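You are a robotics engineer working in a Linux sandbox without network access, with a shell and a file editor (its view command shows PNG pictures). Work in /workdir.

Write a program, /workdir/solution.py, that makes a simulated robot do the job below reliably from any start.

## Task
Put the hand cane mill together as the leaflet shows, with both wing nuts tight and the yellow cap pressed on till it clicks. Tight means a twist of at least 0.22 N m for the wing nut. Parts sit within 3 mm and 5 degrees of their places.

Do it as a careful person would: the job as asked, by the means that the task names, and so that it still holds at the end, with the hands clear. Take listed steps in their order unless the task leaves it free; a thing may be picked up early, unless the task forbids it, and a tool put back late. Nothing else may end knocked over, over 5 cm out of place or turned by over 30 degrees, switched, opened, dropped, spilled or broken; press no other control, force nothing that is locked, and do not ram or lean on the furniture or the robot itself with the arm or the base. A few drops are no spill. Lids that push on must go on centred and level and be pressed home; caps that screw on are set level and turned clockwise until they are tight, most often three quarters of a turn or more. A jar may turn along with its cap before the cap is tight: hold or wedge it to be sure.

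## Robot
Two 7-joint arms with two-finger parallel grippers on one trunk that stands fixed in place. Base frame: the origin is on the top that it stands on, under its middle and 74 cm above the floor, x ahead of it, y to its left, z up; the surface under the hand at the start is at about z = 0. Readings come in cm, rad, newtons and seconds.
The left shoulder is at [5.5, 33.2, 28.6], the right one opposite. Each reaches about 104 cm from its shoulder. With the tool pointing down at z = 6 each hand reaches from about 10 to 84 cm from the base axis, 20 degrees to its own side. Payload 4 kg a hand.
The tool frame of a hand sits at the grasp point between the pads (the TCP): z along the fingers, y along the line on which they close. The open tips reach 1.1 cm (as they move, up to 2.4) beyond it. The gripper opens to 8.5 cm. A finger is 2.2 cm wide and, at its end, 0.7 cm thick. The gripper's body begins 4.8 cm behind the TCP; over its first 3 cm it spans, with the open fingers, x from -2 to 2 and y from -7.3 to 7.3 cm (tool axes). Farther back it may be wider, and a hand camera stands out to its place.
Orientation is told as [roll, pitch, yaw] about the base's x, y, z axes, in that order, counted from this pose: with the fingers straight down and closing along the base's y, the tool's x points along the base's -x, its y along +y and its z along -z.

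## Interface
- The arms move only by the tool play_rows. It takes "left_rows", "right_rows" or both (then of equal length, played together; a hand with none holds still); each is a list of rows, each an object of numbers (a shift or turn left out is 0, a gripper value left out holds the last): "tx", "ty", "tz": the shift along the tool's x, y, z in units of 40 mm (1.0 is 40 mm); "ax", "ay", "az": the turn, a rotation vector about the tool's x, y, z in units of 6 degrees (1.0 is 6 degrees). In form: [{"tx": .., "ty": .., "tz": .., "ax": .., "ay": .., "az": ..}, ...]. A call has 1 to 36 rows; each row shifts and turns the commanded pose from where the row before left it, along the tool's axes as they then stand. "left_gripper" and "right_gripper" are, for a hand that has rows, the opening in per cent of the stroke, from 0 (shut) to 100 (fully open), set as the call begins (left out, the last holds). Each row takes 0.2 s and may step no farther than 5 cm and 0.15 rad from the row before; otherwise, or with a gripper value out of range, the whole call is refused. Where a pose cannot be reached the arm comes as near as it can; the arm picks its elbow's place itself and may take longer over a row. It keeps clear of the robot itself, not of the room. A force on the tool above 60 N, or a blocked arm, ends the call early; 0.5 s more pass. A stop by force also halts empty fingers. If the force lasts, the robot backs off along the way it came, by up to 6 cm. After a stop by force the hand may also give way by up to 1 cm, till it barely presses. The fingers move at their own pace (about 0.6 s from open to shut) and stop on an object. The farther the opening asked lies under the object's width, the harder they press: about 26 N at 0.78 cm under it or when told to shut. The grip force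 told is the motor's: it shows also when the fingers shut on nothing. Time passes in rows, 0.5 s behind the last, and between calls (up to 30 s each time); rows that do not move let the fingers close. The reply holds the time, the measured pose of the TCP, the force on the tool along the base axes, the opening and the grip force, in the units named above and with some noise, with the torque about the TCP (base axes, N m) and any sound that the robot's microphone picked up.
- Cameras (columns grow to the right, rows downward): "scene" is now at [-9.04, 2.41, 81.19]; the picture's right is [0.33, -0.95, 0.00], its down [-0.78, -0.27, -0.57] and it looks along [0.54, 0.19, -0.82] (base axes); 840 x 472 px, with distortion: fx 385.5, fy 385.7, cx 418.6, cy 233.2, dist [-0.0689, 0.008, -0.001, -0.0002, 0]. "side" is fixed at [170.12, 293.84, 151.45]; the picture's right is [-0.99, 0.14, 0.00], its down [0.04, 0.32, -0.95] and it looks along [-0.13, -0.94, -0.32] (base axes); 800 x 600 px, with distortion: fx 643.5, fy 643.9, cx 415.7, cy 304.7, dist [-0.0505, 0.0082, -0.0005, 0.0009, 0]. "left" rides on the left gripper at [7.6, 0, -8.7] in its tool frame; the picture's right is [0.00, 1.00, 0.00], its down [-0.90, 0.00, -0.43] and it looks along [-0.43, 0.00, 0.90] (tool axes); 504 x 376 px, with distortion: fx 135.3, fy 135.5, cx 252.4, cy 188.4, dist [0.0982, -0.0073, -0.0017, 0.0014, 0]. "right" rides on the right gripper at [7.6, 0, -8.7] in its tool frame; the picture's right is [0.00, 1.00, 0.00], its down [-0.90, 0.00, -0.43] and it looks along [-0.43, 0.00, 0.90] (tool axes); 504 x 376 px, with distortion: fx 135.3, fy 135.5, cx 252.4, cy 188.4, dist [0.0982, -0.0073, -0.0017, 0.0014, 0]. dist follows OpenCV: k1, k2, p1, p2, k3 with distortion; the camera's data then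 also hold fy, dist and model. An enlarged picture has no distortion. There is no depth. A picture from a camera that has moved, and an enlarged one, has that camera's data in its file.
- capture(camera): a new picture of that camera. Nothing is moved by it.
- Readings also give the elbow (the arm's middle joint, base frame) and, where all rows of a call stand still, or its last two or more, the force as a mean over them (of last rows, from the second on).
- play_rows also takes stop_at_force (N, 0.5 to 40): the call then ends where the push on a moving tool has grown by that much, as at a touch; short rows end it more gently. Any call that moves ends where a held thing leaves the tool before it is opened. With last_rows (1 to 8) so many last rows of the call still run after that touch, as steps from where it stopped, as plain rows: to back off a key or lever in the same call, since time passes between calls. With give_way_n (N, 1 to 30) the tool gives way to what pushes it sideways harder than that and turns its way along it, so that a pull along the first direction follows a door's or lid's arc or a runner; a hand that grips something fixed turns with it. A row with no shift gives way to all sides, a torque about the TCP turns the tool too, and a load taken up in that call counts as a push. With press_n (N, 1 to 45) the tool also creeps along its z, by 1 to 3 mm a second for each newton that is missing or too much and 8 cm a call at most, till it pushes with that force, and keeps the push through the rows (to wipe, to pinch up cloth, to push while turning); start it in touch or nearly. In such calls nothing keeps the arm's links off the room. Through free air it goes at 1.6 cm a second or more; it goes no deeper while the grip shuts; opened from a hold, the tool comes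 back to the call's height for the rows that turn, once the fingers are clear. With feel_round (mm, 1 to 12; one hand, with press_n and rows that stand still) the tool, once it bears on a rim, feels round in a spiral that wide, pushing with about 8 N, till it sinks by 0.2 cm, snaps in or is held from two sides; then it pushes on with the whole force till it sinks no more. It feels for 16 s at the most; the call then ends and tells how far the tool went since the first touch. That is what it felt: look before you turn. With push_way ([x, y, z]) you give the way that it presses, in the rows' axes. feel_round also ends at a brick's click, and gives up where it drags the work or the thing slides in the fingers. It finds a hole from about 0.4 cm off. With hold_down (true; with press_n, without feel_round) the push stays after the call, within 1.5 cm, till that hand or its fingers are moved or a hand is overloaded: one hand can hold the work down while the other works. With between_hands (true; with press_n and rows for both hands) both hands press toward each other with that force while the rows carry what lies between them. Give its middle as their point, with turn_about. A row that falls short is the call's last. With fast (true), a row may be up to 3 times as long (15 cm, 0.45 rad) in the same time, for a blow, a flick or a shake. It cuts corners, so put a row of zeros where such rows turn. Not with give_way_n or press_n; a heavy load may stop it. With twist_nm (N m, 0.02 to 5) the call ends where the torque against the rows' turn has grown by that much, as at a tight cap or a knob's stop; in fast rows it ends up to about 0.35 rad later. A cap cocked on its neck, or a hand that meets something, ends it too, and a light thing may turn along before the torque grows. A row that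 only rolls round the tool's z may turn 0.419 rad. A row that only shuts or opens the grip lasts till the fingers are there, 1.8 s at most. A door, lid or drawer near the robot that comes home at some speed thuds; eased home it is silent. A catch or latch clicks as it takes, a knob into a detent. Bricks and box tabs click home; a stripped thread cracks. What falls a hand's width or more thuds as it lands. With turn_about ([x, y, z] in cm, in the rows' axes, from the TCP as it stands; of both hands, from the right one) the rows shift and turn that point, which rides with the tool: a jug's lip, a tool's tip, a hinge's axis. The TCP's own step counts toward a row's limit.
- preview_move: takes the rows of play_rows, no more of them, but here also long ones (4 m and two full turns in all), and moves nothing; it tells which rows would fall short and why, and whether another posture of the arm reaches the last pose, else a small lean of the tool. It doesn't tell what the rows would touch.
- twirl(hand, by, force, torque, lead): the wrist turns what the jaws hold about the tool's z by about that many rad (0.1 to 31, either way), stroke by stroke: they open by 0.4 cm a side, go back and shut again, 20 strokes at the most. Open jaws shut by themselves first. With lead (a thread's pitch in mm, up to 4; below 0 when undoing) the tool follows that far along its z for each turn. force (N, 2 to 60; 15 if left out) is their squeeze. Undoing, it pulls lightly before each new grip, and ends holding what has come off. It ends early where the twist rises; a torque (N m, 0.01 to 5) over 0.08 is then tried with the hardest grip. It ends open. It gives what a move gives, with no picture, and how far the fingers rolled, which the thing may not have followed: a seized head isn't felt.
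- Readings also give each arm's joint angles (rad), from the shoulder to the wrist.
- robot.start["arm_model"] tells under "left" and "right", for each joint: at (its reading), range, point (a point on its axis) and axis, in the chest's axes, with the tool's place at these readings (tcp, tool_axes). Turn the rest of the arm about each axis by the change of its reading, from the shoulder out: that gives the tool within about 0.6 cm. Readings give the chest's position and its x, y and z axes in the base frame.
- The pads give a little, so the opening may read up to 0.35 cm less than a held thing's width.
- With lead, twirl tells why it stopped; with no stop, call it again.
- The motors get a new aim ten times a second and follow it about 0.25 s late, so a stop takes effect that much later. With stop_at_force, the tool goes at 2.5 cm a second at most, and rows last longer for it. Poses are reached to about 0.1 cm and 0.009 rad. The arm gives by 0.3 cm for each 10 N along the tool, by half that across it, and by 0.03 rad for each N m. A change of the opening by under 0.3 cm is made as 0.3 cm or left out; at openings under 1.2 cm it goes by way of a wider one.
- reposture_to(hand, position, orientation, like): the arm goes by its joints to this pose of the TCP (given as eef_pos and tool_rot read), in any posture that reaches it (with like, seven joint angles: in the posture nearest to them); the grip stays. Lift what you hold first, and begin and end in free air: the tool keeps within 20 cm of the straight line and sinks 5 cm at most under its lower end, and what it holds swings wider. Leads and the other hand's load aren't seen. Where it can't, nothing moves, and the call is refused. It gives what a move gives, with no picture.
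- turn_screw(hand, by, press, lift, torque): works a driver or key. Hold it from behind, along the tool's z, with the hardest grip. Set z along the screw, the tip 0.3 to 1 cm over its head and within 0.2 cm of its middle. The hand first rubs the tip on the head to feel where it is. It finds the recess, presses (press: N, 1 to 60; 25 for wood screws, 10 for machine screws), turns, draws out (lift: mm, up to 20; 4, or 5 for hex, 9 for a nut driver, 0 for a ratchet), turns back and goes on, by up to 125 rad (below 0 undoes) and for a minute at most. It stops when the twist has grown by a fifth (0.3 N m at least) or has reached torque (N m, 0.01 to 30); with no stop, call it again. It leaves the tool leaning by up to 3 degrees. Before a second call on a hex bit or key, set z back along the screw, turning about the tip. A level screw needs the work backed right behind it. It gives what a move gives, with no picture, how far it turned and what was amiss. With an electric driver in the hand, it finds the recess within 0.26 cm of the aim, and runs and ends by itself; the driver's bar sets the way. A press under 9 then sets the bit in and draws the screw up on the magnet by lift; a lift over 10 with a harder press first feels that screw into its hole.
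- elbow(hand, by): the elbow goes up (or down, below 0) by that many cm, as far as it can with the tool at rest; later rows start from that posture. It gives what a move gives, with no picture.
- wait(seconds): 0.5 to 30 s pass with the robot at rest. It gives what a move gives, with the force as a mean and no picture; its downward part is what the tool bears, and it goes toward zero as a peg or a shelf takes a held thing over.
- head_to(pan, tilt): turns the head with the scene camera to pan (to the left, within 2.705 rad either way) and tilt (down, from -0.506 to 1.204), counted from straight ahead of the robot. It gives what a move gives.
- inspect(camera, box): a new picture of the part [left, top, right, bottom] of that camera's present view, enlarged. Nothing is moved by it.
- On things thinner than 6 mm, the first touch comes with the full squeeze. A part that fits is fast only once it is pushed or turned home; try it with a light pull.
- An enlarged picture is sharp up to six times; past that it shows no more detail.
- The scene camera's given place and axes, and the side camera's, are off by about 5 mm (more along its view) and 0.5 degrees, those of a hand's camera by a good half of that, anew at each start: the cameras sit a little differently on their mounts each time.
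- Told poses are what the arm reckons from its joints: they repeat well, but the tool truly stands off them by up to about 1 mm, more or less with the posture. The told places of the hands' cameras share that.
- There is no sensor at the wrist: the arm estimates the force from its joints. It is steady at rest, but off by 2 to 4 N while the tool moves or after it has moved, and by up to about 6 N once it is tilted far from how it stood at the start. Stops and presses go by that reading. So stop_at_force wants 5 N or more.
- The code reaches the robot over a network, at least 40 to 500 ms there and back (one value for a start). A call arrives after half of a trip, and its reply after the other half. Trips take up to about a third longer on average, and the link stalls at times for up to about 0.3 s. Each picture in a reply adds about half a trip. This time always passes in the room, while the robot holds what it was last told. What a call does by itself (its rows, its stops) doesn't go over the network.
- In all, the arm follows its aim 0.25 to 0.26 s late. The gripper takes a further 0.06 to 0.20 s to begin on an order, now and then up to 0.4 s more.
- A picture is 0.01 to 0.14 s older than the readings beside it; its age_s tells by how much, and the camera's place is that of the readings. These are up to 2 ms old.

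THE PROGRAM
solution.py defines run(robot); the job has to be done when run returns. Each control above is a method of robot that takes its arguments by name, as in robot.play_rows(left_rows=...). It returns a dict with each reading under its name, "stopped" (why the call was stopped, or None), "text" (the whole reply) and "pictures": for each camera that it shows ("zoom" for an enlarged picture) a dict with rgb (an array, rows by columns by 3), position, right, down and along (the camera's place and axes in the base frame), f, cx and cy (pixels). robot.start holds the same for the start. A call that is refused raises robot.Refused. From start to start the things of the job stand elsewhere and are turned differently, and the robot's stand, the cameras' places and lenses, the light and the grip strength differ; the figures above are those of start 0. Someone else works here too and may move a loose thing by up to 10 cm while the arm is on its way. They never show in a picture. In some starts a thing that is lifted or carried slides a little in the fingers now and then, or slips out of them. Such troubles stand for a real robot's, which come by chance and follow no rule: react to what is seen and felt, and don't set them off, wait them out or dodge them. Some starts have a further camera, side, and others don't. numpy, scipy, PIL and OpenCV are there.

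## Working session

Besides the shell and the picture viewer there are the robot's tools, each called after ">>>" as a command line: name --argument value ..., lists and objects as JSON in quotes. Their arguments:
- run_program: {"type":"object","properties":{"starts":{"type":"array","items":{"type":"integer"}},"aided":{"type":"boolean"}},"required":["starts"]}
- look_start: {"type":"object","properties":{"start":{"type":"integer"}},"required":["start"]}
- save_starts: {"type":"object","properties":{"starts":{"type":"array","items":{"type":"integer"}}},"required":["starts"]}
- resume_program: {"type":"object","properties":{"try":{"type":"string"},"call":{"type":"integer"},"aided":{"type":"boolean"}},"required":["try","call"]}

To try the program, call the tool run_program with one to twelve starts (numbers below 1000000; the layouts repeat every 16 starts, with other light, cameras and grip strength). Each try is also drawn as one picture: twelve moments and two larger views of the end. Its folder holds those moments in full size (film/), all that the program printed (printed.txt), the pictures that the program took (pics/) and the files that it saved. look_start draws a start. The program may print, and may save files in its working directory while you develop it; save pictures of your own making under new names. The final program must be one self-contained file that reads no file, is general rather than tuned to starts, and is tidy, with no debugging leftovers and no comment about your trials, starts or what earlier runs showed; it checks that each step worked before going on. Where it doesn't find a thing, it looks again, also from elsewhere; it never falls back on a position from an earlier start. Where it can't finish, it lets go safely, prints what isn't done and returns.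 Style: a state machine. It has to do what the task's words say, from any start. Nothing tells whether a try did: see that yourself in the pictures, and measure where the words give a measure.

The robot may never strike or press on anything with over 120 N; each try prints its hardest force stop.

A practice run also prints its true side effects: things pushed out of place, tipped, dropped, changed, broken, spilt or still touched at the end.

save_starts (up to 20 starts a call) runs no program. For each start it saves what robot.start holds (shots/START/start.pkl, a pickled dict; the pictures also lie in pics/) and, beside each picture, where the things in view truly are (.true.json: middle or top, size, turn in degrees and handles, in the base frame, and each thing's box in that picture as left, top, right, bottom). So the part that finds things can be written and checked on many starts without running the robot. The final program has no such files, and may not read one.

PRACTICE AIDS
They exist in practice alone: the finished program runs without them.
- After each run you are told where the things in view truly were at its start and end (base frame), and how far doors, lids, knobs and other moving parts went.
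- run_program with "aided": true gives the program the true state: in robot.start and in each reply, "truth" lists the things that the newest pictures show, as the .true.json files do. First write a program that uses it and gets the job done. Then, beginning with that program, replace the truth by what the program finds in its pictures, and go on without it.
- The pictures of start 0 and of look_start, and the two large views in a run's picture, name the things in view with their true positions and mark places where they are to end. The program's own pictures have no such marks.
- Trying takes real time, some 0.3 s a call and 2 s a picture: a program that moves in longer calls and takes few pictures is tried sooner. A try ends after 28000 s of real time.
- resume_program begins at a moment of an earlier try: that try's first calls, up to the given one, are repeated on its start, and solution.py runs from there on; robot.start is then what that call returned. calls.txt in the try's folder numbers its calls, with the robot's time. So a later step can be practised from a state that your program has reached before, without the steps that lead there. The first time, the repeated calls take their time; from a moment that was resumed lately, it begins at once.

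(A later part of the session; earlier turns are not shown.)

```bash
cd /workdir && cat src/a_geom.py src/e_kinds.py
```

```text
import contextlib
import functools
import itertools
import math

import cv2
import numpy as np
from scipy.spatial import ConvexHull
from scipy.spatial.transform import Rotation

# ----------------------------------------------------------------------------------------------
# Geometry. Lengths are in cm, angles in rad, poses are 4 x 4 matrices.
# ----------------------------------------------------------------------------------------------
PI = math.pi
UP = np.array([0.0, 0.0, 1.0])


def shift(x=0.0, y=0.0, z=0.0):
    pose = np.eye(4)
    pose[:3, 3] = x, y, z
    return pose


def turn(x=0.0, y=0.0, z=0.0):
    """The pose of a rotation vector."""
    pose = np.eye(4)
    pose[:3, :3] = cv2.Rodrigues(np.array([x, y, z], float))[0]
    return pose


def inverse(pose):
    back = np.eye(4)
    back[:3, :3] = pose[:3, :3].T
    back[:3, 3] = -pose[:3, :3].T @ pose[:3, 3]
    return back


def apply(pose, points):
    return np.asarray(points, float) @ pose[:3, :3].T + pose[:3, 3]


def rotvec(pose):
    return Rotation.from_matrix(pose[:3, :3]).as_rotvec()


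def unit(vectors):
    vectors = np.asarray(vectors, float)
    return vectors / np.maximum(np.linalg.norm(vectors, axis=-1, keepdims=True), 1e-12)


def wrap(angle, period=2 * PI):
    return (angle + period / 2) % period - period / 2


def heading(vector):
    return math.atan2(vector[1], vector[0])


def ring(radius, z, sides=24, phase=0.0, x=0.0, y=0.0):
    angles = phase + np.arange(sides) * 2 * PI / sides
    return np.c_[x + radius * np.cos(angles), y + radius * np.sin(angles), np.full(sides, float(z))]


class Shape:
    """A body made of convex solids, with lines drawn on it (the rims of holes)."""

    def __init__(self):
        self.solids = []
        self.corners = []
        self.edges = np.zeros((0, 13))  # two ends, the normals of both faces, sharp or not

    @property
    def girth(self):
        """Roughly the body's size."""
        return float(np.linalg.norm(np.ptp(np.vstack(self.corners), axis=0)))

    def hull(self, points, drawn=True):
        points = np.asarray(points, float)
        hull = ConvexHull(points)
        planes = hull.equations
        self.solids.append(planes[np.unique(planes.round(4) + 0.0, axis=0, return_index=True)[1]])
        self.corners.append(points[hull.vertices])
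        rows = []
        for i, (triangle, neighbours) in enumerate(zip(hull.simplices, hull.neighbors)):
            for k, j in enumerate(neighbours):
                bend = planes[i, :3] @ planes[j, :3]
                if drawn and i < j and bend < 0.99999:
                    a, b = points[np.delete(triangle, k)]
                    rows.append([*a, *b, *planes[i, :3], *planes[j, :3], bend < 0.8])
        if rows:
            self.edges = np.vstack([self.edges, rows])
        return self

    def box(self, xs, ys, zs, drawn=True):
        return self.hull([(x, y, z) for x in xs for y in ys for z in zs], drawn)

    def lathe(self, profile, sides=24, drawn=True, **place):
        """A convex solid of revolution about z from its (radius, z) profile."""
        return self.hull(np.vstack([ring(r, z, sides, **place) for r, z in profile]), drawn)

    def outline(self, points, normal):
        points = np.asarray(points, float)
        rows = [[*a, *b, *normal, *normal, 1] for a, b in zip(points, np.roll(points, 1, axis=0))]
        self.edges = np.vstack([self.edges, rows])
        return self

    def add(self, other, pose):
        """Takes in another body that stands at that pose."""
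        self.solids += [planes @ inverse(pose) for planes in other.solids]
        self.corners += [apply(pose, corners) for corners in other.corners]
        ends = apply(pose, other.edges[:, :6].reshape(-1, 3)).reshape(-1, 6)
        normals = (other.edges[:, 6:12].reshape(-1, 3) @ pose[:3, :3].T).reshape(-1, 6)
        self.edges = np.vstack([self.edges, np.c_[ends, normals, other.edges[:, 12]]])
        return self

    def cloud(self, spacing):
        """Its corners, and points spread over its faces."""
        points = []
        for corners in self.corners:
            for a, b, c in corners[ConvexHull(corners).simplices]:
                count = math.ceil(np.linalg.norm([b - a, c - a, c - b], axis=1).max() / spacing)
                points += [a + (b - a) * i / count + (c - a) * j / count for i in range(count + 1) for j in range(count + 1 - i)]
        points = np.vstack([*self.corners, points])
        return points[np.unique(np.round(points / spacing), axis=0, return_index=True)[1]]

    def hides(self, eye, points, skin=0.03):
        """Which points this body hides from the eye (both in its own frame)."""
        hidden = np.zeros(len(points), bool)
        for planes in self.solids:
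            start = planes[:, :3] @ eye + planes[:, 3] + skin
            rate = (points - eye) @ planes[:, :3].T
            rate[np.abs(rate) < 1e-9] = 1e-9
            crossing = -start / rate
            enters = np.where(rate < 0, crossing, 0).max(1)
            leaves = np.where(rate > 0, crossing, 1).min(1)
            hidden |= enters < leaves
        return hidden

    def seen_edges(self, eye, spacing):
        """Points and directions along the edges that face the eye, spaced by that angle."""
        a, b = self.edges[:, 0:3], self.edges[:, 3:6]
        sight = eye - a
        first = (self.edges[:, 6:9] * sight).sum(1) > 0
        second = (self.edges[:, 9:12] * sight).sum(1) > 0
        shows = (first != second) | (first & (self.edges[:, 12] > 0))
        a, along, sight = a[shows], (b - a)[shows], sight[shows]
        lengths = np.linalg.norm(np.cross(along, sight), axis=1) / (sight ** 2).sum(1) + 1e-9
        ends = np.cumsum(lengths)
        at = np.arange(spacing / 2, ends[-1] if len(ends) else 0, spacing)
        edge = np.searchsorted(ends, at)
        points = a[edge] + along[edge] * (1 - (ends[edge] - at) / lengths[edge])[:, None]
        return points, unit(along[edge])


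def around(points, reach):
    """The points, each shifted by reach along and against the three axes."""
    return (np.reshape(points, (-1, 1, 3)) + reach * np.vstack([np.eye(3), -np.eye(3)])).reshape(-1, 3)
from d_arm import *  # DEV


# ----------------------------------------------------------------------------------------------
# The kinds of things: how they look, how they can lie and how they can be held
# ----------------------------------------------------------------------------------------------
class Hold:
    """The tool's pose in the frame of the thing that it holds, the width there, and how much worse it is than the best hold."""

    def __init__(self, pose, width, cost):
        self.pose, self.width, self.cost = pose, width, cost
        self.opening = round(width + 0.8, 1)


def holds(width, point, tilts, turns=(0,), rest=np.eye(4), depth=0.0, cost=0.0):
    """Holds on a thing in that rest that close along y, tilted about that line and turned about the
    vertical (in degrees). The pads' ends reach down to depth under the thing's point."""
    found = []
    for tilt, about in itertools.product(np.radians(tilts), np.radians(turns)):
        above = shift(z=0.55 * (1 + abs(math.cos(tilt)) + abs(math.sin(tilt))) - depth)
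        pose = shift(*point) @ inverse(rest) @ above @ turn(z=about) @ turn(y=tilt) @ DOWN @ shift(z=1.1 - tip_reach(width))
        found.append(Hold(pose, width, cost))
    return found


class Kind:
    """middle: the point that looks like its middle. spot: half the width of its patch of colour.
    rests: for each way of lying on the table, the tilt and the turn after which it looks the same.
    folds: in how many turns about its z it is the same to the hand."""

    def __init__(self, name, count, shape, colour, middle, spot, rests, fill=0.85, folds=1, grips=()):
        self.name, self.count, self.shape, self.colour = name, count, shape, colour
        self.middle, self.spot, self.fill = np.array(middle, float), spot, fill
        self.corners = np.vstack(shape.corners)
        self.radius = float(np.linalg.norm(self.corners - self.middle, axis=1).max())
        self.alike = np.array([turn(z=FULL * k / folds) for k in range(folds)])
        self.holds = list(grips)
        self.rests = []
        for tilt, period in rests:
            x, y, _ = apply(tilt, self.middle)
            self.rests.append((shift(-x, -y, -apply(tilt, self.corners)[:, 2].min()) @ tilt, period))

    def cloud(self):
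        return self.shape.cloud(1.0)

    def spread(self, rest):
        """How far it reaches from its middle over the table in that rest."""
        return float(np.linalg.norm(apply(self.rests[rest][0], self.corners)[:, :2], axis=1).max())

    def turns(self, rest, step):
        """Its poses in that rest about the origin, turned from each other by about step."""
        pose, period = self.rests[rest]
        count = max(1, round(period / step))
        return [turn(z=period * k / count) @ pose for k in range(count)]


class Thing:
    """One thing of a kind, where it was last seen."""

    def __init__(self, kind, pose, rest=0, score=1.0):
        self.kind, self.pose, self.rest, self.score = kind, pose, rest, score

    @property
    def middle(self):
        return apply(self.pose, self.kind.middle)

    @property
    def corners(self):
        return apply(self.pose, self.kind.corners)

    @property
    def body(self):
        return self.kind.shape, self.pose


FULL = 2 * PI
UPRIGHT, UPSIDE_DOWN, ON_SIDE, ON_FACE, ON_BACK = np.eye(4), turn(x=PI), turn(y=PI / 2), turn(x=PI / 2), turn(x=-PI / 2)
ON_RIMS, ON_WINGS = turn(y=1.107), turn(x=1.97)  # how a bush and a wing nut lie
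STEEP = (0, 20, -20, 40, -40)
ANY_TILT = (*STEEP, 55, -47, 68)
ROLLER_HOLDS = holds(1.1, (0, 0, 13.4), (0, 20, -20)) + holds(5.2, (0, 0, 5.6), (-45, -55, -65, -90), cost=0.5)

BASE = Kind("base", 1, base_shape(), "green", (0, -0.85, 2.5), 6.0, [(UPRIGHT, FULL)])
RACK = Kind("rack", 1, rack_shape(), "brown", (0, 0, 2.5), 4.0, [(UPRIGHT, PI)])
LEAFLET = Kind("leaflet", 1, leaflet_shape(), "pale", (7.5, 0, 13.5), 12.0, [(UPRIGHT, FULL)])
PLATE = Kind("plate", 1, plate_shape(), "green", (0, 0, 0.7), 2.2, [(UPRIGHT, PI)], folds=2,
             grips=holds(4.4, (0, 0, 0.2), (28, 40, -28, -40)) + holds(4.4, (1.2, 0, 0.2), (20, -20, 35, -35), (0, 180), cost=0.7)
             + holds(4.4, (3.0, 0, 0.2), (0, 20, -20), (0, 180), cost=3.0))
BUSH = Kind("bush", 6, bush_shape(), "yellow", (0, 0, 1.5), 1.6,
            [(UPRIGHT, 0), (UPSIDE_DOWN, 0), (ON_RIMS, FULL), (ON_SIDE, FULL)], folds=24,
            grips=holds(3.2, (0, 0, 1.5), ANY_TILT) + holds(3.2, (0, 0, 2.25), ANY_TILT, rest=UPSIDE_DOWN)
            + holds(3.2, (0, 0, 2.2), (0, 20, -20), (0, 180), ON_SIDE, 1.0))
CAP = Kind("cap", 1, cap_shape(), "yellow", (0, 0, 1.1), 1.2, [(UPRIGHT, 0), (UPSIDE_DOWN, 0), (ON_SIDE, FULL)], folds=24,
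           grips=holds(2.5, (0, 0, 0.4), STEEP) + holds(2.5, (0, 0, 1.9), STEEP, rest=UPSIDE_DOWN)
           + holds(2.5, (0, 0, 1.6), (45,), (0,), turn(y=-PI / 2), 0.9) + holds(2.5, (0, 0, 0.6), (45,), (0,), ON_SIDE, 0.9)
           + holds(2.5, (0, 0, 1.0), (0,), (0, 180), ON_SIDE, 0.9))
GEAR = Kind("gear", 3, gear_shape(), "red", (0, 0, 1.2), 2.8, [(UPRIGHT, PI / 3), (UPSIDE_DOWN, PI / 3)], folds=6,
            grips=holds(2.6, (0, 0, 1.45), STEEP))
CRANK = Kind("crank", 1, crank_shape(), "black", (4.5, 0, 1.4), 1.0, [(UPRIGHT, FULL), (ON_FACE, FULL), (ON_BACK, FULL)], 0.55,
             grips=holds(1.7, (2.9, 0, 0.9), (0, 20, -20), (0, 180)))
SHORT = Kind("short roller", 2, roller_shape(False), "pale", (0, 0, 7.7), 2.6, [(UPRIGHT, 0), (ON_SIDE, FULL)], 0.3, 24, ROLLER_HOLDS)
LONG = Kind("long roller", 1, roller_shape(True), "pale", (0, 0, 7.7), 2.6, [(UPRIGHT, 0), (ON_SIDE, FULL)], 0.3, 24, ROLLER_HOLDS)
GUIDE = Kind("cane guide", 1, guide_shape(), "pale", (0, 0, 4.5), 1.8,
             [(UPRIGHT, PI), (UPSIDE_DOWN, PI), (ON_FACE, FULL), (ON_SIDE, FULL)], 0.5, 2,
             holds(2.2, (0, 0, 3.7), (0, 20, -20)) + holds(2.2, (0, 0, 6.5), STEEP, cost=0.5) + holds(5.0, (0, 0, 6.5), ANY_TILT, (90, -90), ON_FACE, 0.85, 0.3))
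NUT = Kind("wing nut", 2, nut_shape(), "pale", (0, 0, 1.25), 1.2, [(UPRIGHT, PI), (ON_WINGS, FULL)], 0.45, 2,
           holds(4.2, (0, 0, 1.0), STEEP, (90,)) + holds(4.2, (0, 0, 1.98), ANY_TILT, (90, -90), ON_WINGS, 0.2))
PARTS = (PLATE, GEAR, BUSH, CAP, CRANK, SHORT, LONG, GUIDE, NUT)
```

```bash
cd /workdir && cat src/g_world.py src/h_plan.py
```

```text
from f_find import *  # DEV


# ----------------------------------------------------------------------------------------------
# What stands on the table, and the ways over it
# ----------------------------------------------------------------------------------------------
COLUMN = Shape().lathe([(5.0, 0), (5.0, 60)], 16, False)  # the foot and upper link of an arm
MAST = Shape().lathe([(7.0, 0), (7.0, 60)], 16, False)
UNSEEN_HEIGHT = 28.0  # what is kept clear while the table isn't known


@functools.lru_cache(64)
def hand_points(*widths):
    """Points on the fingers at these openings, and on the rest of the hand at the last."""
    return np.vstack([finger_shape(width).cloud(0.7) for width in widths]), hand_shape(widths[-1]).cloud(1.5)


class Relief:
    """The heights of the bodies over the table, widened by each of four margins."""
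    CELL, CORNER, SIZE = 0.2, np.array([-40.0, -100.0]), (800, 1050)
    MARGINS = (0.25, 0.6, 1.2, 2.5)

    def __init__(self, bodies, floor=0.0):
        solids = [apply(pose, corners) for shape, pose in bodies for corners in shape.corners]
        self.heights = np.full((len(self.MARGINS), *self.SIZE), floor, np.float32)
        for corners in sorted(solids, key=lambda corners: corners[:, 2].max()):
            top = max(floor, float(corners[:, 2].max()))
            outline = cv2.convexHull(np.round((corners[:, 1::-1] - self.CORNER[::-1]) / self.CELL * 8).astype(np.int32))
            for heights, margin in zip(self.heights, self.MARGINS):
                cv2.fillConvexPoly(heights, outline, top, shift=3)
                cv2.polylines(heights, [outline], True, top, math.ceil(2 * margin / self.CELL - 0.01), shift=3)

    def gaps(self, poses, points):
        """For each margin and pose, how high the lowest of the points stays over the heights."""
        gaps = []
        for start in range(0, len(poses), 200):
            placed = np.asarray(poses[start:start + 200], np.float32)[:, :3] @ np.c_[points, np.ones(len(points))].T.astype(np.float32)
            x, y = (np.clip((placed[:, k] - self.CORNER[k]) / self.CELL + 0.5, 0, self.SIZE[k] - 1).astype(int) for k in (0, 1))
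            gaps.append((placed[:, 2] - self.heights[:, x, y]).min(2))
        return np.hstack(gaps)

    def crowding(self, poses, *widths):
        """What it costs to lower the hand to each pose: more the closer it comes to anything, infinite where it touches."""
        fingers, hand = (self.gaps(poses, points) for points in hand_points(*widths))
        costs = (fingers[1] < 0.1) + 0.3 * (fingers[2] < 0.1) + (hand[2] < 1.0) + 0.3 * (hand[3] < 2.0)
        return np.where((fingers[0] < 0.1) | (hand[1] < 0.4), np.inf, costs)

    def room(self):
        """For each cell, how far off the nearest body stands."""
        return cv2.distanceTransform((self.heights[0] == 0).astype(np.uint8), cv2.DIST_L2, 5) * self.CELL


class World:
    """All that is known of the table."""

    def __init__(self, arms):
        self.arms = arms
        self.robot = [(MAST, shift()), *((COLUMN, shift(*arm.shoulder[:2])) for arm in arms)]
        self.base = self.rack = self.leaflet = None
        self.loose, self.seated = [], []
        self.surveyed = False

    @property
    def things(self):
        return [thing for thing in (self.base, self.rack, self.leaflet, *self.loose, *self.seated) if thing]

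    def missing(self):
        """The kinds of the things that have not been found, one entry for each."""
        return [kind for kind in (RACK, *PARTS) for _ in range(kind.count - sum(thing.kind is kind for thing in self.things))]

    def forget(self, thing):
        self.loose = [other for other in self.loose if other is not thing]
        self.rack = None if thing is self.rack else self.rack

    def bodies(self, without=None):
        return [*self.robot, *(thing.body for thing in self.things if thing is not without)]

    def mill(self):
        """The base with what is seated on it, as one shape in the base's frame."""
        shape = Shape().add(BASE.shape, np.eye(4))
        for thing in self.seated:
            shape.add(thing.kind.shape, inverse(self.base.pose) @ thing.pose)
        return shape

    def relief(self, without=None):
        return Relief(self.bodies(without), 0.0 if self.surveyed else UNSEEN_HEIGHT)

    def route(self, arm, goal, widths, load=None):
        """The poses of a short and clear way to the goal: straight up, across, straight down."""
        relief = self.relief(load)
        points = list(hand_points(*widths))
        if load:
            points.append(apply(inverse(arm.pose) @ load.pose, load.kind.cloud))
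        points, ways = np.vstack(points), []
        for level, hump in itertools.product((0, 10, 15, 20, 25, 30, 35, 41, 48), (0, 0.2, 0.45)):
            start, end = arm.raised(arm.pose, level), arm.raised(goal, level)
            length = start[2, 3] - arm.pose[2, 3] + end[2, 3] - goal[2, 3] + 60 * hump
            if ways and length > min(cost for cost, _ in ways):
                continue
            poses = np.array(arm.swing(start, end, hump))
            between = (poses[1:] + poses[:-1]) / 2
            gaps = relief.gaps(np.concatenate([poses, between]), points)
            near = (gaps < np.array(relief.MARGINS)[:, None]).sum(1)
            ways.append((length + near @ (3000, 300, 30, 8), [start, start, *poses, end, end, goal, goal, goal]))
        return min(ways, key=lambda way: way[0])[1]

    def free_spots(self, spread, without, count=8):
        """Places among the things, and so on the table, with much room round them."""
        room = self.relief(without).room()
        among = np.zeros(room.shape, np.uint8)
        feet = np.vstack([thing.corners[thing.corners[:, 2] < 1.0, :2] for thing in self.things])
        cv2.fillConvexPoly(among, cv2.convexHull(((feet - Relief.CORNER) / Relief.CELL)[:, ::-1].astype(np.int32)), 1)
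        room = np.minimum(room, 2 * cv2.distanceTransform(among, cv2.DIST_L2, 5) * Relief.CELL - 2.0)
        spots = []
        while len(spots) < count and room.max() > spread + 1.5:
            cell = np.unravel_index(room.argmax(), room.shape)
            spots.append(Relief.CORNER + np.array(cell) * Relief.CELL)
            cv2.circle(room, (int(cell[1]), int(cell[0])), round(9 / Relief.CELL), 0, -1)
        return spots
from g_world import *  # DEV


# ----------------------------------------------------------------------------------------------
# Choosing the arm and the hold, and where a part has to be set down to be taken anew
# ----------------------------------------------------------------------------------------------
REGRIP = 4.0  # the cost of setting a part down on the way


class Leg:
    """One carry. grasp: the tool's pose in the thing's frame. end: the thing's pose at the end, and
    rest its way of lying there, or None at its seat."""

    def __init__(self, arm, hold, grasp, end, rest):
        self.arm, self.hold, self.grasp, self.end, self.rest = arm, hold, grasp, end, rest


def reach_costs(arm, poses, rise):
    """How hard it is for the arm to come down to each pose from so much higher."""
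    margin = np.minimum(arm.postures(poses)[1], arm.postures(shift(z=rise) @ poses)[1])
    return np.where(margin > 0, 2.5 * np.maximum(0, 1 - margin / 0.4) ** 2, np.inf)


def hold_costs(world, relief, kind, poses, rise=7.0, sweep=(0.0,), upright=0.5):
    """The cost of each hold on the thing at each pose, by pose, arm, hold and turn that leaves it alike.
    The hand has to be able to turn it there through the angles of sweep. upright weighs the tool's lean."""
    costs = np.full((len(poses), len(world.arms), len(kind.holds), len(kind.alike)), np.inf)
    for index, hold in enumerate(kind.holds):
        cost = hold.cost
        for angle in sweep:
            tools = (np.array(poses) @ turn(z=angle))[:, None] @ kind.alike @ hold.pose
            reach = np.array([reach_costs(arm, tools, rise) for arm in world.arms])
            level = (np.abs(tools[..., 2, 1]) < 0.1) & (tools[..., 2, 2] < -0.3) & np.isfinite(reach).any(0)
            crowding = np.full(level.shape, np.inf)
            if level.any():
                crowding[level] = relief.crowding(tools[level], hold.width, hold.opening)
            cost = np.maximum(cost, hold.cost + reach + crowding + upright * np.arccos(np.clip(-tools[..., 2, 2], -1, 1)) ** 2)
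        costs[:, :, index] = np.moveaxis(cost, 0, 1)
    return costs


def stands(world, thing):
    """The (pose, rest) pairs in which the thing can be set down."""
    kind = thing.kind
    if kind in (SHORT, LONG):
        holes = [world.rack.pose @ shift(x=x, z=RACK_TOP - STUB) for x in RACK_HOLES] if world.rack else []
        others = [other.middle for other in world.loose if other is not thing]
        return [(hole, 0) for hole in holes if all(np.linalg.norm((other - hole[:3, 3])[:2]) > 6 for other in others)]
    return [(shift(*spot) @ pose, rest) for rest in range(len(kind.rests))
            for spot in world.free_spots(kind.spread(rest), thing) for pose in kind.turns(rest, PI / 4)]


def plan(world, thing, seat, shunned=()):
    """The cost of bringing the thing to the seat, and the first leg. The shunned holds count as poor."""
    kind, relief = thing.kind, world.relief(thing)
    taking = hold_costs(world, relief, kind, [thing.pose])[0] + np.array([3.0 * shunned.count(hold) for hold in kind.holds])[:, None]
    ends = [(pose, None) for pose in seat.poses(world)]
    leaving = hold_costs(world, relief, kind, [pose for pose, _ in ends], seat.rise, seat.sweep, seat.upright)
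    totals = taking.min(2) + leaving.min(3)
    if totals.min() > REGRIP and stands(world, thing):
        stops = stands(world, thing)
        standing = hold_costs(world, relief, kind, [pose for pose, _ in stops])
        onward = leaving.min((0, 3))
        for _ in range(3):
            remaining = REGRIP + (standing.min(3) + onward).min((1, 2))
            onward = np.minimum(onward, (standing.min(3) + remaining[:, None, None]).min(0))
        ends, leaving = ends + stops, np.concatenate([leaving, standing + remaining[:, None, None, None]])
        totals = taking.min(2) + leaving.min(3)
    end, arm, hold = np.unravel_index(totals.argmin(), totals.shape)
    taken, left = kind.alike[taking[arm, hold].argmin()], kind.alike[leaving[end, arm, hold].argmin()]
    pose, rest = ends[end]
    return totals.min(), Leg(world.arms[arm], kind.holds[hold], taken @ kind.holds[hold].pose, pose @ left @ inverse(taken), rest)


def plan_aside(world, carry):
    """The best leg that sets the held thing down again, or None."""
    thing, leg = carry.thing, carry.leg
    kind, stops = thing.kind, stands(world, thing)
    if not stops:
        return None
    costs = hold_costs(world, world.relief(thing), kind, [pose for pose, _ in stops])[:, world.arms.index(leg.arm), kind.holds.index(leg.hold)]
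    stop, left = np.unravel_index(costs.argmin(), costs.shape)
    pose, rest = stops[stop]
    end = pose @ kind.alike[left] @ leg.hold.pose @ inverse(leg.grasp)
    return Leg(leg.arm, leg.hold, leg.grasp, end, rest) if np.isfinite(costs.min()) else None
```

```bash
cd /workdir && cat src/j_seats.py src/k_skills.py
```

```text
from i_rig import *  # DEV


# ----------------------------------------------------------------------------------------------
# The parts' places on the mill, in the leaflet's order
# ----------------------------------------------------------------------------------------------
class Seat:
    """A part's place in the base's frame. gates: the heights over it at which the part meets a hole or a pin.
    sweep: the angles through which the hand turns it there. upright: how much it matters that the tool
    stands upright. yaws: the ways in which the part may be turned. key: the height at which it meets a
    hexagon. landing: the height at which it comes to rest before it is screwed or pressed home."""

    def __init__(self, kind, place, gates, sweep=(0.0,), upright=1.5, yaws=(0.0,), key=0.0, landing=0.0):
        self.kind, self.at, self.gates = kind, shift(*place), gates
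        self.sweep, self.upright, self.yaws, self.key = sweep, upright, yaws, key
        self.landing = landing
        self.rise = gates[0] + 3.0

    def poses(self, world):
        return [world.base.pose @ self.at @ turn(z=yaw) for yaw in self.yaws]


BORES = (0.0, -PITCH, PITCH)
ROLLER_FOOT, PLATE_TOP = BOSS_TOP + FLANGE - STUB, POST_TOP + PLATE_THICKNESS
GEAR_FOOT = PLATE_TOP + FLANGE
SHORT_TOP, LONG_TOP, SPIGOT_TOP = ROLLER_FOOT + SHORT_HEX, ROLLER_FOOT + LONG_HEX, ROLLER_FOOT + 18.8
CRANK_FOOT = GEAR_FOOT + GEAR_HEIGHT
WIGGLE = (-0.55, 0.0, 0.55)
MESHING = np.radians((6, 18, 30, 42, 54))  # the turns at which a tooth meets a gap of the middle gear
SEATS = [
    *(Seat(BUSH, (x, 0, BOSS_TOP - NECK), (NECK,)) for x in BORES),
    Seat(GUIDE, (*POCKET, POCKET_FLOOR), (BOSS_TOP - POCKET_FLOOR,)),
    *(Seat(SHORT if x else LONG, (x, 0, ROLLER_FOOT), (STUB,)) for x in BORES),
    Seat(PLATE, (0, 0, POST_TOP), (SPIGOT_TOP - POST_TOP, STUD_TOP - POST_TOP)),
    *(Seat(BUSH, (x, 0, PLATE_TOP - NECK), ((SHORT_TOP if x else SPIGOT_TOP) - PLATE_TOP + NECK, NECK)) for x in BORES),
    *(Seat(NUT, (x, 0, PLATE_TOP), (STUD_TOP - PLATE_TOP,), np.linspace(0, -4, 9), 1000, np.arange(6) * PI / 6, landing=0.7)
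      for x in (-POST, POST)),
    Seat(GEAR, (0, 0, GEAR_FOOT), (SPIGOT_TOP - GEAR_FOOT,), WIGGLE, key=LONG_TOP - GEAR_FOOT),
    *(Seat(GEAR, (x, 0, GEAR_FOOT), (SHORT_TOP - GEAR_FOOT,), WIGGLE, yaws=MESHING, key=SHORT_TOP - GEAR_FOOT) for x in BORES[1:]),
    Seat(CRANK, (0, 0, CRANK_FOOT), (SPIGOT_TOP - CRANK_FOOT,), WIGGLE, key=LONG_TOP - CRANK_FOOT),
    Seat(CAP, (0, 0, CRANK_FOOT + HUB_HEIGHT), (SPIGOT_TOP - CRANK_FOOT - HUB_HEIGHT,), upright=1000, landing=0.4),
]
IN_RACK = Seat(SHORT, (0, 0, RACK_TOP - STUB), (STUB,))  # where a roller that lay is stood up
from j_seats import *  # DEV


# ----------------------------------------------------------------------------------------------
# Taking, setting down and fitting parts
# ----------------------------------------------------------------------------------------------
SHOWS = 0.45  # the share of a thing's edges that must show for it to be there
TOUCH = 8.0  # N
IN_FINGERS = np.array([0.25, 0.05, 0.25, 0.01, 0.06, 0.02])  # how far off a held thing may be, in the tool's axes
MILL_DOUBT = np.array([0.15, 0.15, 0.08, 0, 0, 0.003])
SEAT_DOUBT = np.array([0.1, 0.1, 0.3, 0.02, 0.02, 0.1])
PECKS = [np.zeros(3), np.zeros(3), *ring(0.13, 0, 6), *ring(0.25, 0, 8)]
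THREAD_PITCH, THREAD_LENGTH = 0.125, 0.75
TIGHT = 0.45  # N m, with room for the arm's error of reckoning
HUB_HOLD = holds(1.7, (0, 0, 0.5), (0,))[0]  # on a wing nut's hub, where the pads' edges drive the wings
HARDEST_PRESS = 50.0  # N


class Lost(Setback):
    """A thing is not where it should be. near: where to look for it first."""

    def __init__(self, thing, near, how):
        super().__init__(f"the {thing.kind.name} {how}")
        self.thing, self.near = thing, near


class Carry:
    """A thing in an arm's fingers, on one leg of its way."""

    def __init__(self, thing, leg):
        self.thing, self.leg, self.arm = thing, leg, leg.arm
        self.grasp = inverse(thing.pose) @ leg.arm.pose

    @property
    def pose(self):
        """Where the thing is now."""
        self.thing.pose = self.arm.pose @ inverse(self.grasp)
        return self.thing.pose

    @property
    def empty(self):
        return self.arm.width < self.leg.hold.width - 0.6

    def over(self, goal):
        return self.pose[2, 3] - goal[2, 3]


def best_fit(view, shape, poses, doubt, frame, screens=()):
    """The (support, pose) of the best of the fits that begin at the poses. The first is trusted a little more."""
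    fits = [fit([view], shape, pose, doubt, (12, 8, 5, 3), frame, screens) for pose in poses]
    supports = np.array([edge_support([view], shape, pose, screens) for pose in fits])
    best = (supports + 0.03 * (np.arange(len(fits)) == 0)).argmax()
    return supports[best], fits[best]


class Fitter(Rig):
    """The rig with the skills that the assembly takes."""
    carry = None

    def clear_above(self, thing, tool, hold):
        """The tool's pose lifted till the finger tips stand over the thing."""
        lowest = apply(tool, hand_points(hold.width, hold.opening)[0])[:, 2].min()
        return shift(z=thing.corners[:, 2].max() + 1.5 - lowest) @ tool

    def sight(self, arm, thing, span=1.2):
        """Looks for the thing near where it should lie, and notes where it truly does."""
        view, screens, middle = arm.look(around(thing.corners, span)), self.world.bodies(thing), shift(*thing.middle)
        turns = np.radians((0, -12, 12, -24, 24)) if thing.kind.rests[thing.rest][1] else (0,)
        poses = [moved(thing.pose, (0, 0, 0, 0, 0, angle), middle) for angle in turns]
        poses = [thing.pose, *(pose for _, pose in search(view, thing.kind.shape, poses, span, keep=5, screens=screens))]
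        support, pose = best_fit(view, thing.kind.shape, poses, FLAT * (1, 1, 1, 1, 1, len(turns) > 1), middle, screens)
        log(self, "sight", view, [(thing.kind.shape, pose)], support, delta(thing.pose, pose))  # DEV
        if support < SHOWS:
            raise Lost(thing, thing.middle, "is not where it was")
        thing.pose = pose

    def take(self, thing, leg):
        """Picks the thing up."""
        arm, hold = leg.arm, leg.hold
        self.travel(arm, self.clear_above(thing, thing.pose @ leg.grasp, hold), hold.opening)
        self.sight(arm, thing)
        tool = thing.pose @ leg.grasp
        above = self.clear_above(thing, tool, hold)
        arm.follow([above, above, tool], stop_at_force=TOUCH)
        log(self, "down", None, None, delta(tool, arm.pose))  # DEV
        if np.linalg.norm((arm.pose - tool)[:3, 3]) > 0.5:
            arm.follow([above] * 2, pace=2.0)
            raise Lost(thing, thing.middle, "could not be reached")
        arm.grip(0)
        self.carry = Carry(thing, leg)
        arm.follow([shift(z=3) @ arm.pose] * 3, pace=1.5)
        self.check()

    def check(self, points=()):
        """Looks at the held thing, and at the points, and notes how it now sits in the fingers. Gives the view."""
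        carry = self.carry
        arm, thing, pose = carry.arm, carry.thing, carry.pose
        if carry.empty:
            raise Setback(f"the {thing.kind.name} is not in the fingers")
        view, pads = arm.look([*around(thing.corners, 0.6), *points]), arm.pose @ shift(z=1.2)
        poses = [moved(pose, (0, 0, 0, 0, angle, 0), pads) for angle in np.linspace(-0.36, 0.36, 9)]
        poses = [pose, *(slid for _, slid in search(view, thing.kind.shape, poses, 1.0, pads[:3, [0, 2]].T, keep=2))]
        support, found = best_fit(view, thing.kind.shape, poses, IN_FINGERS, pads)
        log(self, "check", view, [(thing.kind.shape, found)], support, delta(np.eye(4), inverse(pads) @ found @ inverse(pose) @ pads), arm.width, arm.reading("contact_force")[2])  # DEV
        thing.pose, carry.grasp = found, inverse(found) @ arm.pose
        return view

    def bring(self, pose):
        self.travel(self.carry.arm, pose @ self.carry.grasp, load=self.carry.thing)

    def aim(self, gate):
        """Where the leg truly ends for this arm, from a look at the held thing and the mill or rack together."""
        world, thing, leg = self.world, self.carry.thing, self.carry.leg
        view = self.check(apply(leg.end, ring(min(thing.kind.radius + 2.5, 7.0), gate, 8)))
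        shape, pose = (world.mill(), world.base.pose) if leg.rest is None else world.rack.body
        screens = [thing.body, *world.robot]
        poses = [pose, *(place for _, place in search(view, shape, [pose], 0.6, screens=screens))]
        support, found = best_fit(view, shape, poses, MILL_DOUBT, shift(*leg.end[:3, 3]), screens)
        log(self, "aim", view, [(shape, found), thing.body], support, delta(leg.end, found @ inverse(pose) @ leg.end))  # DEV
        if leg.rest is not None and support < 0.6 * SHOWS:
            raise Lost(world.rack, world.rack.middle, "is not where it was")
        return found @ inverse(pose) @ leg.end

    def line_up(self, target):
        """Brings the held thing's origin to the target's. Turns too small for the arm to follow are left out."""
        carry = self.carry
        for attempt in range(4):
            off = target[:3, 3] - carry.pose[:3, 3]
            if attempt == 0 and np.linalg.norm(rotvec(inverse(carry.pose) @ target)) > 0.012:
                carry.arm.follow([target @ carry.grasp], pace=0.8)
            elif np.linalg.norm(off[:2]) > 0.05 or abs(off[2]) > 0.2:
                carry.arm.follow([shift(*off) @ carry.arm.pose], pace=0.6)
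            else:
                break
        log(self, "line", None, None, attempt, delta(target, carry.pose))  # DEV

    def lower(self, goal, height, force=TOUCH):
        """Lowers the held thing straight to that height over the goal, slowly at first, unless it meets something."""
        carry = self.carry
        drop, tool = carry.over(goal) - height, carry.arm.pose
        poses = [shift(z=-depth) @ tool for depth in (*np.arange(0.15, min(drop, 0.8), 0.15), drop)]
        stopped = carry.arm.follow(poses, pace=0.4, stop_at_force=force)
        log(self, "lower", None, None, bool(stopped), carry.over(goal))  # DEV

    def insert(self, seat):
        """Brings the held thing down through the seat's gates. Gives the seat's pose as the arm found it."""
        carry = self.carry
        self.bring(shift(z=seat.gates[0] + 2.0) @ carry.leg.end)
        for gate, below in zip(seat.gates, (*seat.gates[1:], None)):
            height = seat.landing - 0.4 if below is None else below + 1.2
            for count, peck in enumerate(PECKS):
                if count % 7 < 2:
                    goal = self.aim(gate)
                self.line_up(shift(*peck) @ shift(z=gate + 0.4) @ goal)
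                self.lower(goal, height)
                if 0.4 < carry.over(goal) < seat.key + 0.2:
                    self.wiggle(goal)
                    self.lower(goal, height)
                if carry.over(goal) < height + (0.8 if below is None else 0.4) and not carry.empty:
                    break
                carry.arm.follow([shift(z=gate + 0.9 - carry.over(goal)) @ carry.arm.pose] * 2, pace=0.8)
                if carry.empty:
                    raise Setback(f"the {carry.thing.kind.name} is not in the fingers")
            else:
                raise Setback(f"the {carry.thing.kind.name} does not go in")
        return goal

    def wiggle(self, goal):
        """Turns the held part to and fro under a light push, so that its bore finds the shaft's hexagon."""
        carry = self.carry
        stopped = carry.arm.circle([WIGGLE[0], WIGGLE[-1], 0.0], carry.pose[:3, 3], press_n=6)
        log(self, "wiggle", None, None, stopped, delta(goal, carry.pose))  # DEV

    def screw_down(self, goal):
        """Starts the held wing nut on its thread and turns it by half turns till it twice resists the twist."""
        carry = self.carry
        arm, stud = carry.arm, carry.pose[:3, 3]
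        start = turn(z=heading(-arm.pose[:3, 0])) @ HUB_HOLD.pose
        arm.circle([-PI / 2], stud, press_n=6)
        carry.grasp = HUB_HOLD.pose
        angle, total, resisted = PI / 2, PI / 2, False
        for stroke in range(20):
            back = PI / 2 if stroke == 0 else PI if angle > PI - 0.2 else 0.0
            angle -= back
            foot = goal[2, 3] + max(0.0, THREAD_LENGTH - THREAD_PITCH * total / FULL)
            tool = shift(*stud[:2], foot) @ turn(z=-angle) @ start
            arm.grip(5.6)
            arm.circle([back], stud)
            arm.follow([tool])
            arm.grip(0)
            if not 0.3 < arm.width < 3.3:
                raise Setback("the wing nut is not on its stud")
            stopped = arm.circle([min(angle - PI, -0.8)], stud, 0.1, twist_nm=TIGHT)
            gone = wrap(rotvec(inverse(tool) @ arm.pose)[2] - PI / 2) + PI / 2
            angle, total = angle + gone, total + gone
            if stopped or stroke == 0: log(self, "stroke", None, None, stopped and stopped[:60], gone, total / FULL, arm.width, (arm.pose - tool)[:3, 3], arm.reading("contact_force"))  # DEV
            if stopped and resisted and gone < 0.7:
                return
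            resisted = bool(stopped)
        raise Setback("the wing nut does not get tight")

    def clicked(self):
        return any("snap" in sound or "click" in sound for sound in self.link.sounds)

    def press_home(self, arm, cap):
        """Presses on the cap's top with shut fingers, a little harder each time, till it clicks."""
        top = shift(*cap.middle[:2], cap.corners[:, 2].max() + tip_reach(0) + 0.6) @ turn(z=heading(-arm.pose[:3, 0])) @ DOWN
        arm.follow([shift(z=1) @ top] * 3, opening=0)
        arm.follow([top])
        idle = arm.reading("contact_force")[2]
        while not self.clicked() and arm.reading("contact_force")[2] - idle < HARDEST_PRESS and arm.pose[2, 3] > top[2, 3] - 2.0:
            if arm.follow([shift(z=-0.2) @ arm.pose] * 2):
                break
        log(self, "press", None, None, self.link.sounds, arm.reading("contact_force")[2] - idle, delta(top, arm.pose))  # DEV
        arm.follow([shift(z=3) @ top] * 2, pace=2.0, opening=LOOKING_WIDTH)

    def let_go(self):
        """Opens the fingers and lifts them clear."""
        carry, self.carry = self.carry, None
        carry.thing.pose = carry.pose
        carry.arm.grip(carry.leg.hold.opening)
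        carry.arm.follow([self.clear_above(carry.thing, carry.arm.pose, carry.leg.hold)] * 3, pace=2.0)

    def height_over(self, arm, thing, goal):
        """How high the thing shows over the goal. Notes its pose."""
        view, screens = arm.look(around(thing.corners, 1.5)), self.world.bodies(thing)
        turns = (0, -0.2, 0.2, -0.4, 0.4) if thing.kind.rests[0][1] else (0,)
        poses = [shift(z=rise) @ goal @ turn(z=angle) for rise in np.arange(0, 2.1, 0.2) for angle in turns]
        poses = [goal, *(pose for _, pose in search(view, thing.kind.shape, poses, 0.1, keep=3, screens=screens))]
        support, found = best_fit(view, thing.kind.shape, poses, SEAT_DOUBT, None, screens)
        log(self, "sits", view, [(thing.kind.shape, found)], support, delta(goal, found))  # DEV
        if support < 0.8 * SHOWS:
            raise Lost(thing, thing.middle, "is not at its place")
        thing.pose, thing.rest = found, 0
        return found[2, 3] - goal[2, 3]

    def set_down(self):
        """Sets the held thing down where its leg ends."""
        thing, leg = self.carry.thing, self.carry.leg
        if thing.kind in (SHORT, LONG):
            self.insert(IN_RACK)
        else:
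            self.bring(shift(z=3.0) @ leg.end)
            self.check()
            self.line_up(shift(z=0.5) @ leg.end)
            self.lower(leg.end, -0.15, 6.0)
        self.let_go()
        thing.pose, thing.rest = shift(*(thing.pose - leg.end)[:2, 3]) @ leg.end, leg.rest
        self.sight(leg.arm, thing)
```

```bash
cd /workdir && cat src/l_job.py src/i_rig.py
```

```text
from k_skills import *  # DEV


# ----------------------------------------------------------------------------------------------
# The job as a state machine. Each state does one step and gives the state that follows.
# ----------------------------------------------------------------------------------------------
PATIENCE = 12  # steps that may go wrong or be added for one seat


class Job:
    def __init__(self, robot):
        self.rig = Fitter(robot)
        self.world = self.rig.world
        self.thing = self.leg = self.goal = self.setback = None
        self.near = None  # where a missing part was last known
        self.shunned, self.tries = [], 0

    @property
    def seat(self):
        return SEATS[len(self.world.seated)]

    def run(self, state):
        while state:
            try:
                state = state()
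            except (Setback, self.rig.link.robot.Refused) as setback:
                print(f"Setback: {setback}")
                self.setback, self.tries = setback, self.tries + 1
                state = self.recover if self.tries <= PATIENCE else self.give_up

    def survey(self):
        self.rig.survey()
        self.near = self.world.base.middle
        self.world.surveyed = True
        return self.seek

    def seek(self):
        self.rig.seek(self.near)
        return self.choose

    def choose(self):
        """Picks the part for the next seat, and how to take it."""
        if len(self.world.seated) == len(SEATS):
            return self.finish
        plans = [(*plan(self.world, thing, self.seat, self.shunned), thing) for thing in self.world.loose if thing.kind is self.seat.kind]
        cost, self.leg, self.thing = min(plans, key=lambda option: option[0], default=(np.inf, None, None))
        log(self.rig, "CHOOSE", None, None, len(self.world.seated), self.seat.kind.name, float(cost), self.leg and (self.leg.arm.side, self.seat.kind.holds.index(self.leg.hold), self.thing.rest, self.leg.rest))  # DEV
        save_job(self)  # DEV
        return self.pick if np.isfinite(cost) else self.give_up

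    def pick(self):
        self.rig.take(self.thing, self.leg)
        return self.place if self.leg.rest is None else self.restand

    def restand(self):
        self.rig.set_down()
        self.tries += 1
        return self.choose if self.tries <= PATIENCE else self.give_up

    def place(self):
        self.rig.link.sounds.clear()
        self.goal = self.rig.insert(self.seat)
        return self.tighten if self.seat.kind is NUT else self.release

    def tighten(self):
        self.rig.screw_down(self.goal)
        self.goal = self.goal @ turn(z=rotvec(inverse(self.goal) @ self.rig.carry.pose)[2])
        return self.release

    def release(self):
        self.rig.let_go()
        return self.press if self.seat.kind is CAP else self.confirm

    def press(self):
        if not self.rig.clicked():
            self.rig.press_home(self.leg.arm, self.thing)
        return self.confirm

    def confirm(self):
        """Counts the part as seated if it shows at its place."""
        if self.rig.height_over(self.leg.arm, self.thing, self.goal) > 0.45:
            raise Setback(f"the {self.thing.kind.name} sits too high")
        if self.seat.kind is CAP and not self.rig.clicked():
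            raise Setback("the cap has not clicked")
        self.thing.pose = self.leg.end @ turn(z=rotvec(inverse(self.leg.end) @ self.thing.pose)[2])
        self.world.loose.remove(self.thing)
        self.world.seated.append(self.thing)
        self.shunned, self.tries = [], 0
        return self.choose

    def recover(self):
        """Frees the hand, and forgets the place of a part that has gone astray."""
        rig, carry = self.rig, self.rig.carry
        if not self.world.surveyed:
            return self.survey
        if self.leg:
            self.shunned.append(self.leg.hold)
        if carry and carry.empty:
            rig.carry = None
            self.setback = Lost(carry.thing, carry.pose[:3, 3], "has slipped out")
        elif carry:
            self.put_aside()
        if isinstance(self.setback, Lost):
            self.world.forget(self.setback.thing)
            self.near = self.setback.near
        return self.seek

    def put_aside(self):
        leg = plan_aside(self.world, self.rig.carry)
        if leg is None:
            raise Setback("there is no place to set the part down")
        self.rig.carry.leg = leg
        self.rig.set_down()

    def give_up(self):
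        for step in (self.put_aside, self.rig.let_go):
            with contextlib.suppress(Setback, self.rig.link.robot.Refused):
                if self.rig.carry:
                    step()
        return self.finish

    def finish(self):
        for arm in self.rig.arms:
            with contextlib.suppress(Setback, self.rig.link.robot.Refused):
                if not arm.parked:
                    self.rig.park(arm)
        left = [seat.kind.name for seat in SEATS[len(self.world.seated):]]
        print("Not fitted: " + ", ".join(left) if left else "The mill is put together.")


def run(robot):
    job = Job(robot)
    job.run(job.survey)
from h_plan import *  # DEV


# ----------------------------------------------------------------------------------------------
# Moving about, and looking over the table
# ----------------------------------------------------------------------------------------------
LOOKING_HEIGHT, LOOKING_WIDTH = 38.0, 4.0
WORK_AREA = Shape().box((-68, 68), (-34, 36), (0, 12), False)  # about the base
TRAY = Kind("tray", 1, Shape().box((-14.9, 14.9), (-7.06, 5.36), (0, 3.8)), "green", (0, 0, 2), 1, [])
TILES = [(x, y, 0) for x in (46, 23, 0, -23, -46) for y in (-11, 13)]  # in the base's frame


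class Setback(Exception):
    """A step did not go as it should."""


class Rig:
    """Both arms in their world. Only one works at a time, the other waits out of its way."""

    def __init__(self, robot):
        self.link = Link(robot)
        self.arms = [Arm(self.link, "left"), Arm(self.link, "right")]
        self.world = World(self.arms)

    def travel(self, arm, goal, opening=None, load=None):
        for other in self.arms:
            if other is not arm and not other.parked:
                self.park(other)
        arm.parked = False
        self.go(arm, goal, opening, load)

    def park(self, arm):
        self.go(arm, arm.over(1.0 if arm.sign > 0 else -0.8, 30, 46), LOOKING_WIDTH)
        arm.parked = True

    def go(self, arm, goal, opening, load=None):
        widths = [round(width, 1) for width in sorted([arm.width, arm.width if opening is None else opening])]
        stopped = arm.follow(self.world.route(arm, goal, widths, load), opening=opening)
        if stopped or arm.strays_from(goal):
            print("strayed", (inverse(goal) @ arm.pose)[:3, 3], rotvec(inverse(goal) @ arm.pose), arm.reading("joint angles"), arm.postures(goal))  # DEV
            raise Setback(f"the {arm.side} arm did not get there ({stopped})")

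    def viewpoint(self, point, slant, taken=()):
        """The arm and pose from which the point shows at that angle from the vertical, apart from the taken eyes."""
        relief, options = self.world.relief(), []
        for arm in self.arms:
            poses = np.array([arm.over(azimuth, out, LOOKING_HEIGHT) for azimuth in np.arange(-1.7, 1.75, 0.1) for out in range(24, 62, 3)])
            eyes = (poses @ MOUNT)[:, :3, 3]
            sights = unit(point - eyes)
            ahead = np.einsum("nij,ni->nj", poses[:, :3, :3], sights)
            costs = 10 * np.abs(np.arccos(-sights[:, 2]) - slant) + 0.2 * reach_costs(arm, poses, 0) + 0.3 * arm.parked
            costs += 10 * (np.abs(ahead[:, 0]) > 0.33) + 0.005 * np.linalg.norm(poses[:, :3, 3] - arm.pose[:3, 3], axis=1)
            costs += 3 * relief.crowding(poses, LOOKING_WIDTH) + sum(3.0 * (np.linalg.norm(eyes - eye, axis=1) < 14) for eye in taken)
            options += [(cost, arm, pose) for cost, pose in zip(costs, poses) if np.isfinite(cost)]
        options.sort(key=lambda option: option[0])
        bodies = [*self.world.robot, *(thing.body for thing in self.world.things if np.linalg.norm((thing.middle - point)[:2]) > 2)]
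        for _, arm, pose in options[:60]:
            if not any(shape.hides(*apply(inverse(place), [apply(pose, MOUNT[:3, 3])]), apply(inverse(place), [point]))[0] for shape, place in bodies):
                return arm, pose
        return options[0][1:]

    def look_from(self, arm, pose, points):
        self.travel(arm, pose, LOOKING_WIDTH)
        if arm.mount_support < 0.75:
            arm.calibrate()
        return arm.look(points)

    def find_base(self):
        """Looks for the mill's base with the head, in several ways if need be."""
        for pan in (None, 0.0, 0.7, -0.7):
            if pan is not None:
                self.link.call("head_to", pan=pan, tilt=1.0)
            data = self.link.call("capture", camera="scene")["pictures"]["scene"]
            view = View(data, camera_pose(data))
            red, green, blue = np.moveaxis(view.smooth + 4, 2, 0)
            fill = cv2.GaussianBlur(((green > 1.25 * red) & (green > 1.05 * blue)).astype(np.float32), (0, 0), 18)
            place = shift(*view.on_level(np.unravel_index(fill.argmax(), fill.shape)[::-1], 2.5)[:2])
            poses = [fit([view], BASE.shape, pose, FLAT * 1.5, (5, 3, 2))
                     for _, pose in search(view, BASE.shape, [place @ pose for pose in BASE.turns(0, PI / 36)], 9, keep=6)]
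            support, pose = max(((edge_support([view], BASE.shape, pose), pose) for pose in poses), key=lambda result: result[0])
            log(self, "base", None, None, support)  # DEV
            if support > 0.3:
                self.world.base = Thing(BASE, pose)
                return view
        raise Setback("the mill's base is not to be seen")

    def find_leaflet(self, wide, views):
        """The leaflet stands behind the base on the spout's side and faces the work."""
        base = self.world.base.pose
        poses = [base @ shift(38, 25) @ turn(z=PI / 2 + angle) for angle in np.radians(np.arange(-40, 41, 3))]
        poses = [fit(wide + views, LEAFLET.shape, pose, FLAT * 1.5, (10, 6, 3))
                 for view in wide for _, pose in search(view, LEAFLET.shape, poses, 18, keep=4)]
        self.world.leaflet = Thing(LEAFLET, max(poses, key=lambda pose: edge_support(wide + views, LEAFLET.shape, pose)))

    def scan(self, points):
        """Pictures of the table round the points from above, in an order that spares ways."""
        stops = [(*self.viewpoint(point, 0.0), point) for point in points]
        stops.sort(key=lambda stop: (stop[0].parked, -stop[0].sign, -stop[0].sign * stop[0].postures(stop[1])[0][0]))
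        return [self.look_from(arm, pose, point + ring(19, 0, 8)) for arm, pose, point in stops]

    def survey(self):
        """Finds the base, the leaflet, the rack and as many of the parts as show from above."""
        world = self.world
        for arm in self.arms:
            self.park(arm)
        wide = [self.find_base()]
        tiles = apply(world.base.pose, TILES)
        views = self.scan(tiles[:4])
        wide.append(min(self.arms, key=lambda arm: arm.parked).look())
        views += self.scan(tiles[4:])
        world.base.pose = fit(views, *world.base.body, FLAT * 1.5, (14, 8, 4, 3))
        self.find_leaflet(wide, views)
        self.recognise(views, world.missing())
        log(self, "survey", None, None, len(views), len(world.loose), [kind.name for kind in world.missing()], [round(a.mount_support, 2) for a in self.arms])  # DEV

    def seek(self, near):
        """Looks for the missing parts, first near that point, from above and then from the side."""
        tiles = sorted(apply(self.world.base.pose, TILES), key=lambda tile: np.linalg.norm(tile - near))
        for slant, point in itertools.product((0.0, 0.55), [near * (1, 1, 0), *tiles]):
            if not set(self.world.missing()) & set(PARTS):
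                break
            self.recognise([self.look_from(*self.viewpoint(point, slant), point + ring(17, 0, 8))], self.world.missing())
            log(self, "seek", None, None, slant, point, [kind.name for kind in self.world.missing()])  # DEV

    def recognise(self, views, wanted):
        """Notes the wanted things that the views show, after a second look at the doubtful ones from the side."""
        world = self.world
        known = [*world.things, Thing(TRAY, world.base.pose)]
        screens = [*world.robot, world.leaflet.body, *(thing.body for thing in world.seated)]
        kinds, pool = list(dict.fromkeys(wanted)), []
        for view in views:
            view.screens += screens
            prepare(view, (WORK_AREA, world.base.pose))
        for view in views:
            pool += candidates(view, views, kinds, known + pool)
        for thing in choose(views, pool, wanted, known):
            others = rivals(thing, pool)
            if thing.score < SURE or any(differ(thing, other) for other in others):
                size = max(5.0, thing.kind.radius + 2)
                view = self.look_from(*self.viewpoint(thing.middle, 0.6), around(thing.middle, size))
                view.screens += screens
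                views.append(prepare(view, (WORK_AREA, world.base.pose)))
                near = [refit(views, other) for other in pool if overlap(thing, other)]
                apart = [other for other in pool if other not in near]
                pool += candidates(view, views, [kind for kind in kinds if kind.colour == thing.kind.colour], known + apart)
        for thing in choose(views, pool, wanted, known):
            if thing.kind is RACK:
                world.rack = thing
            else:
                world.loose.append(thing)
        snapshot((world.things, views, pool), f"{self.link.n:03d}_views.pkl")  # DEV
```

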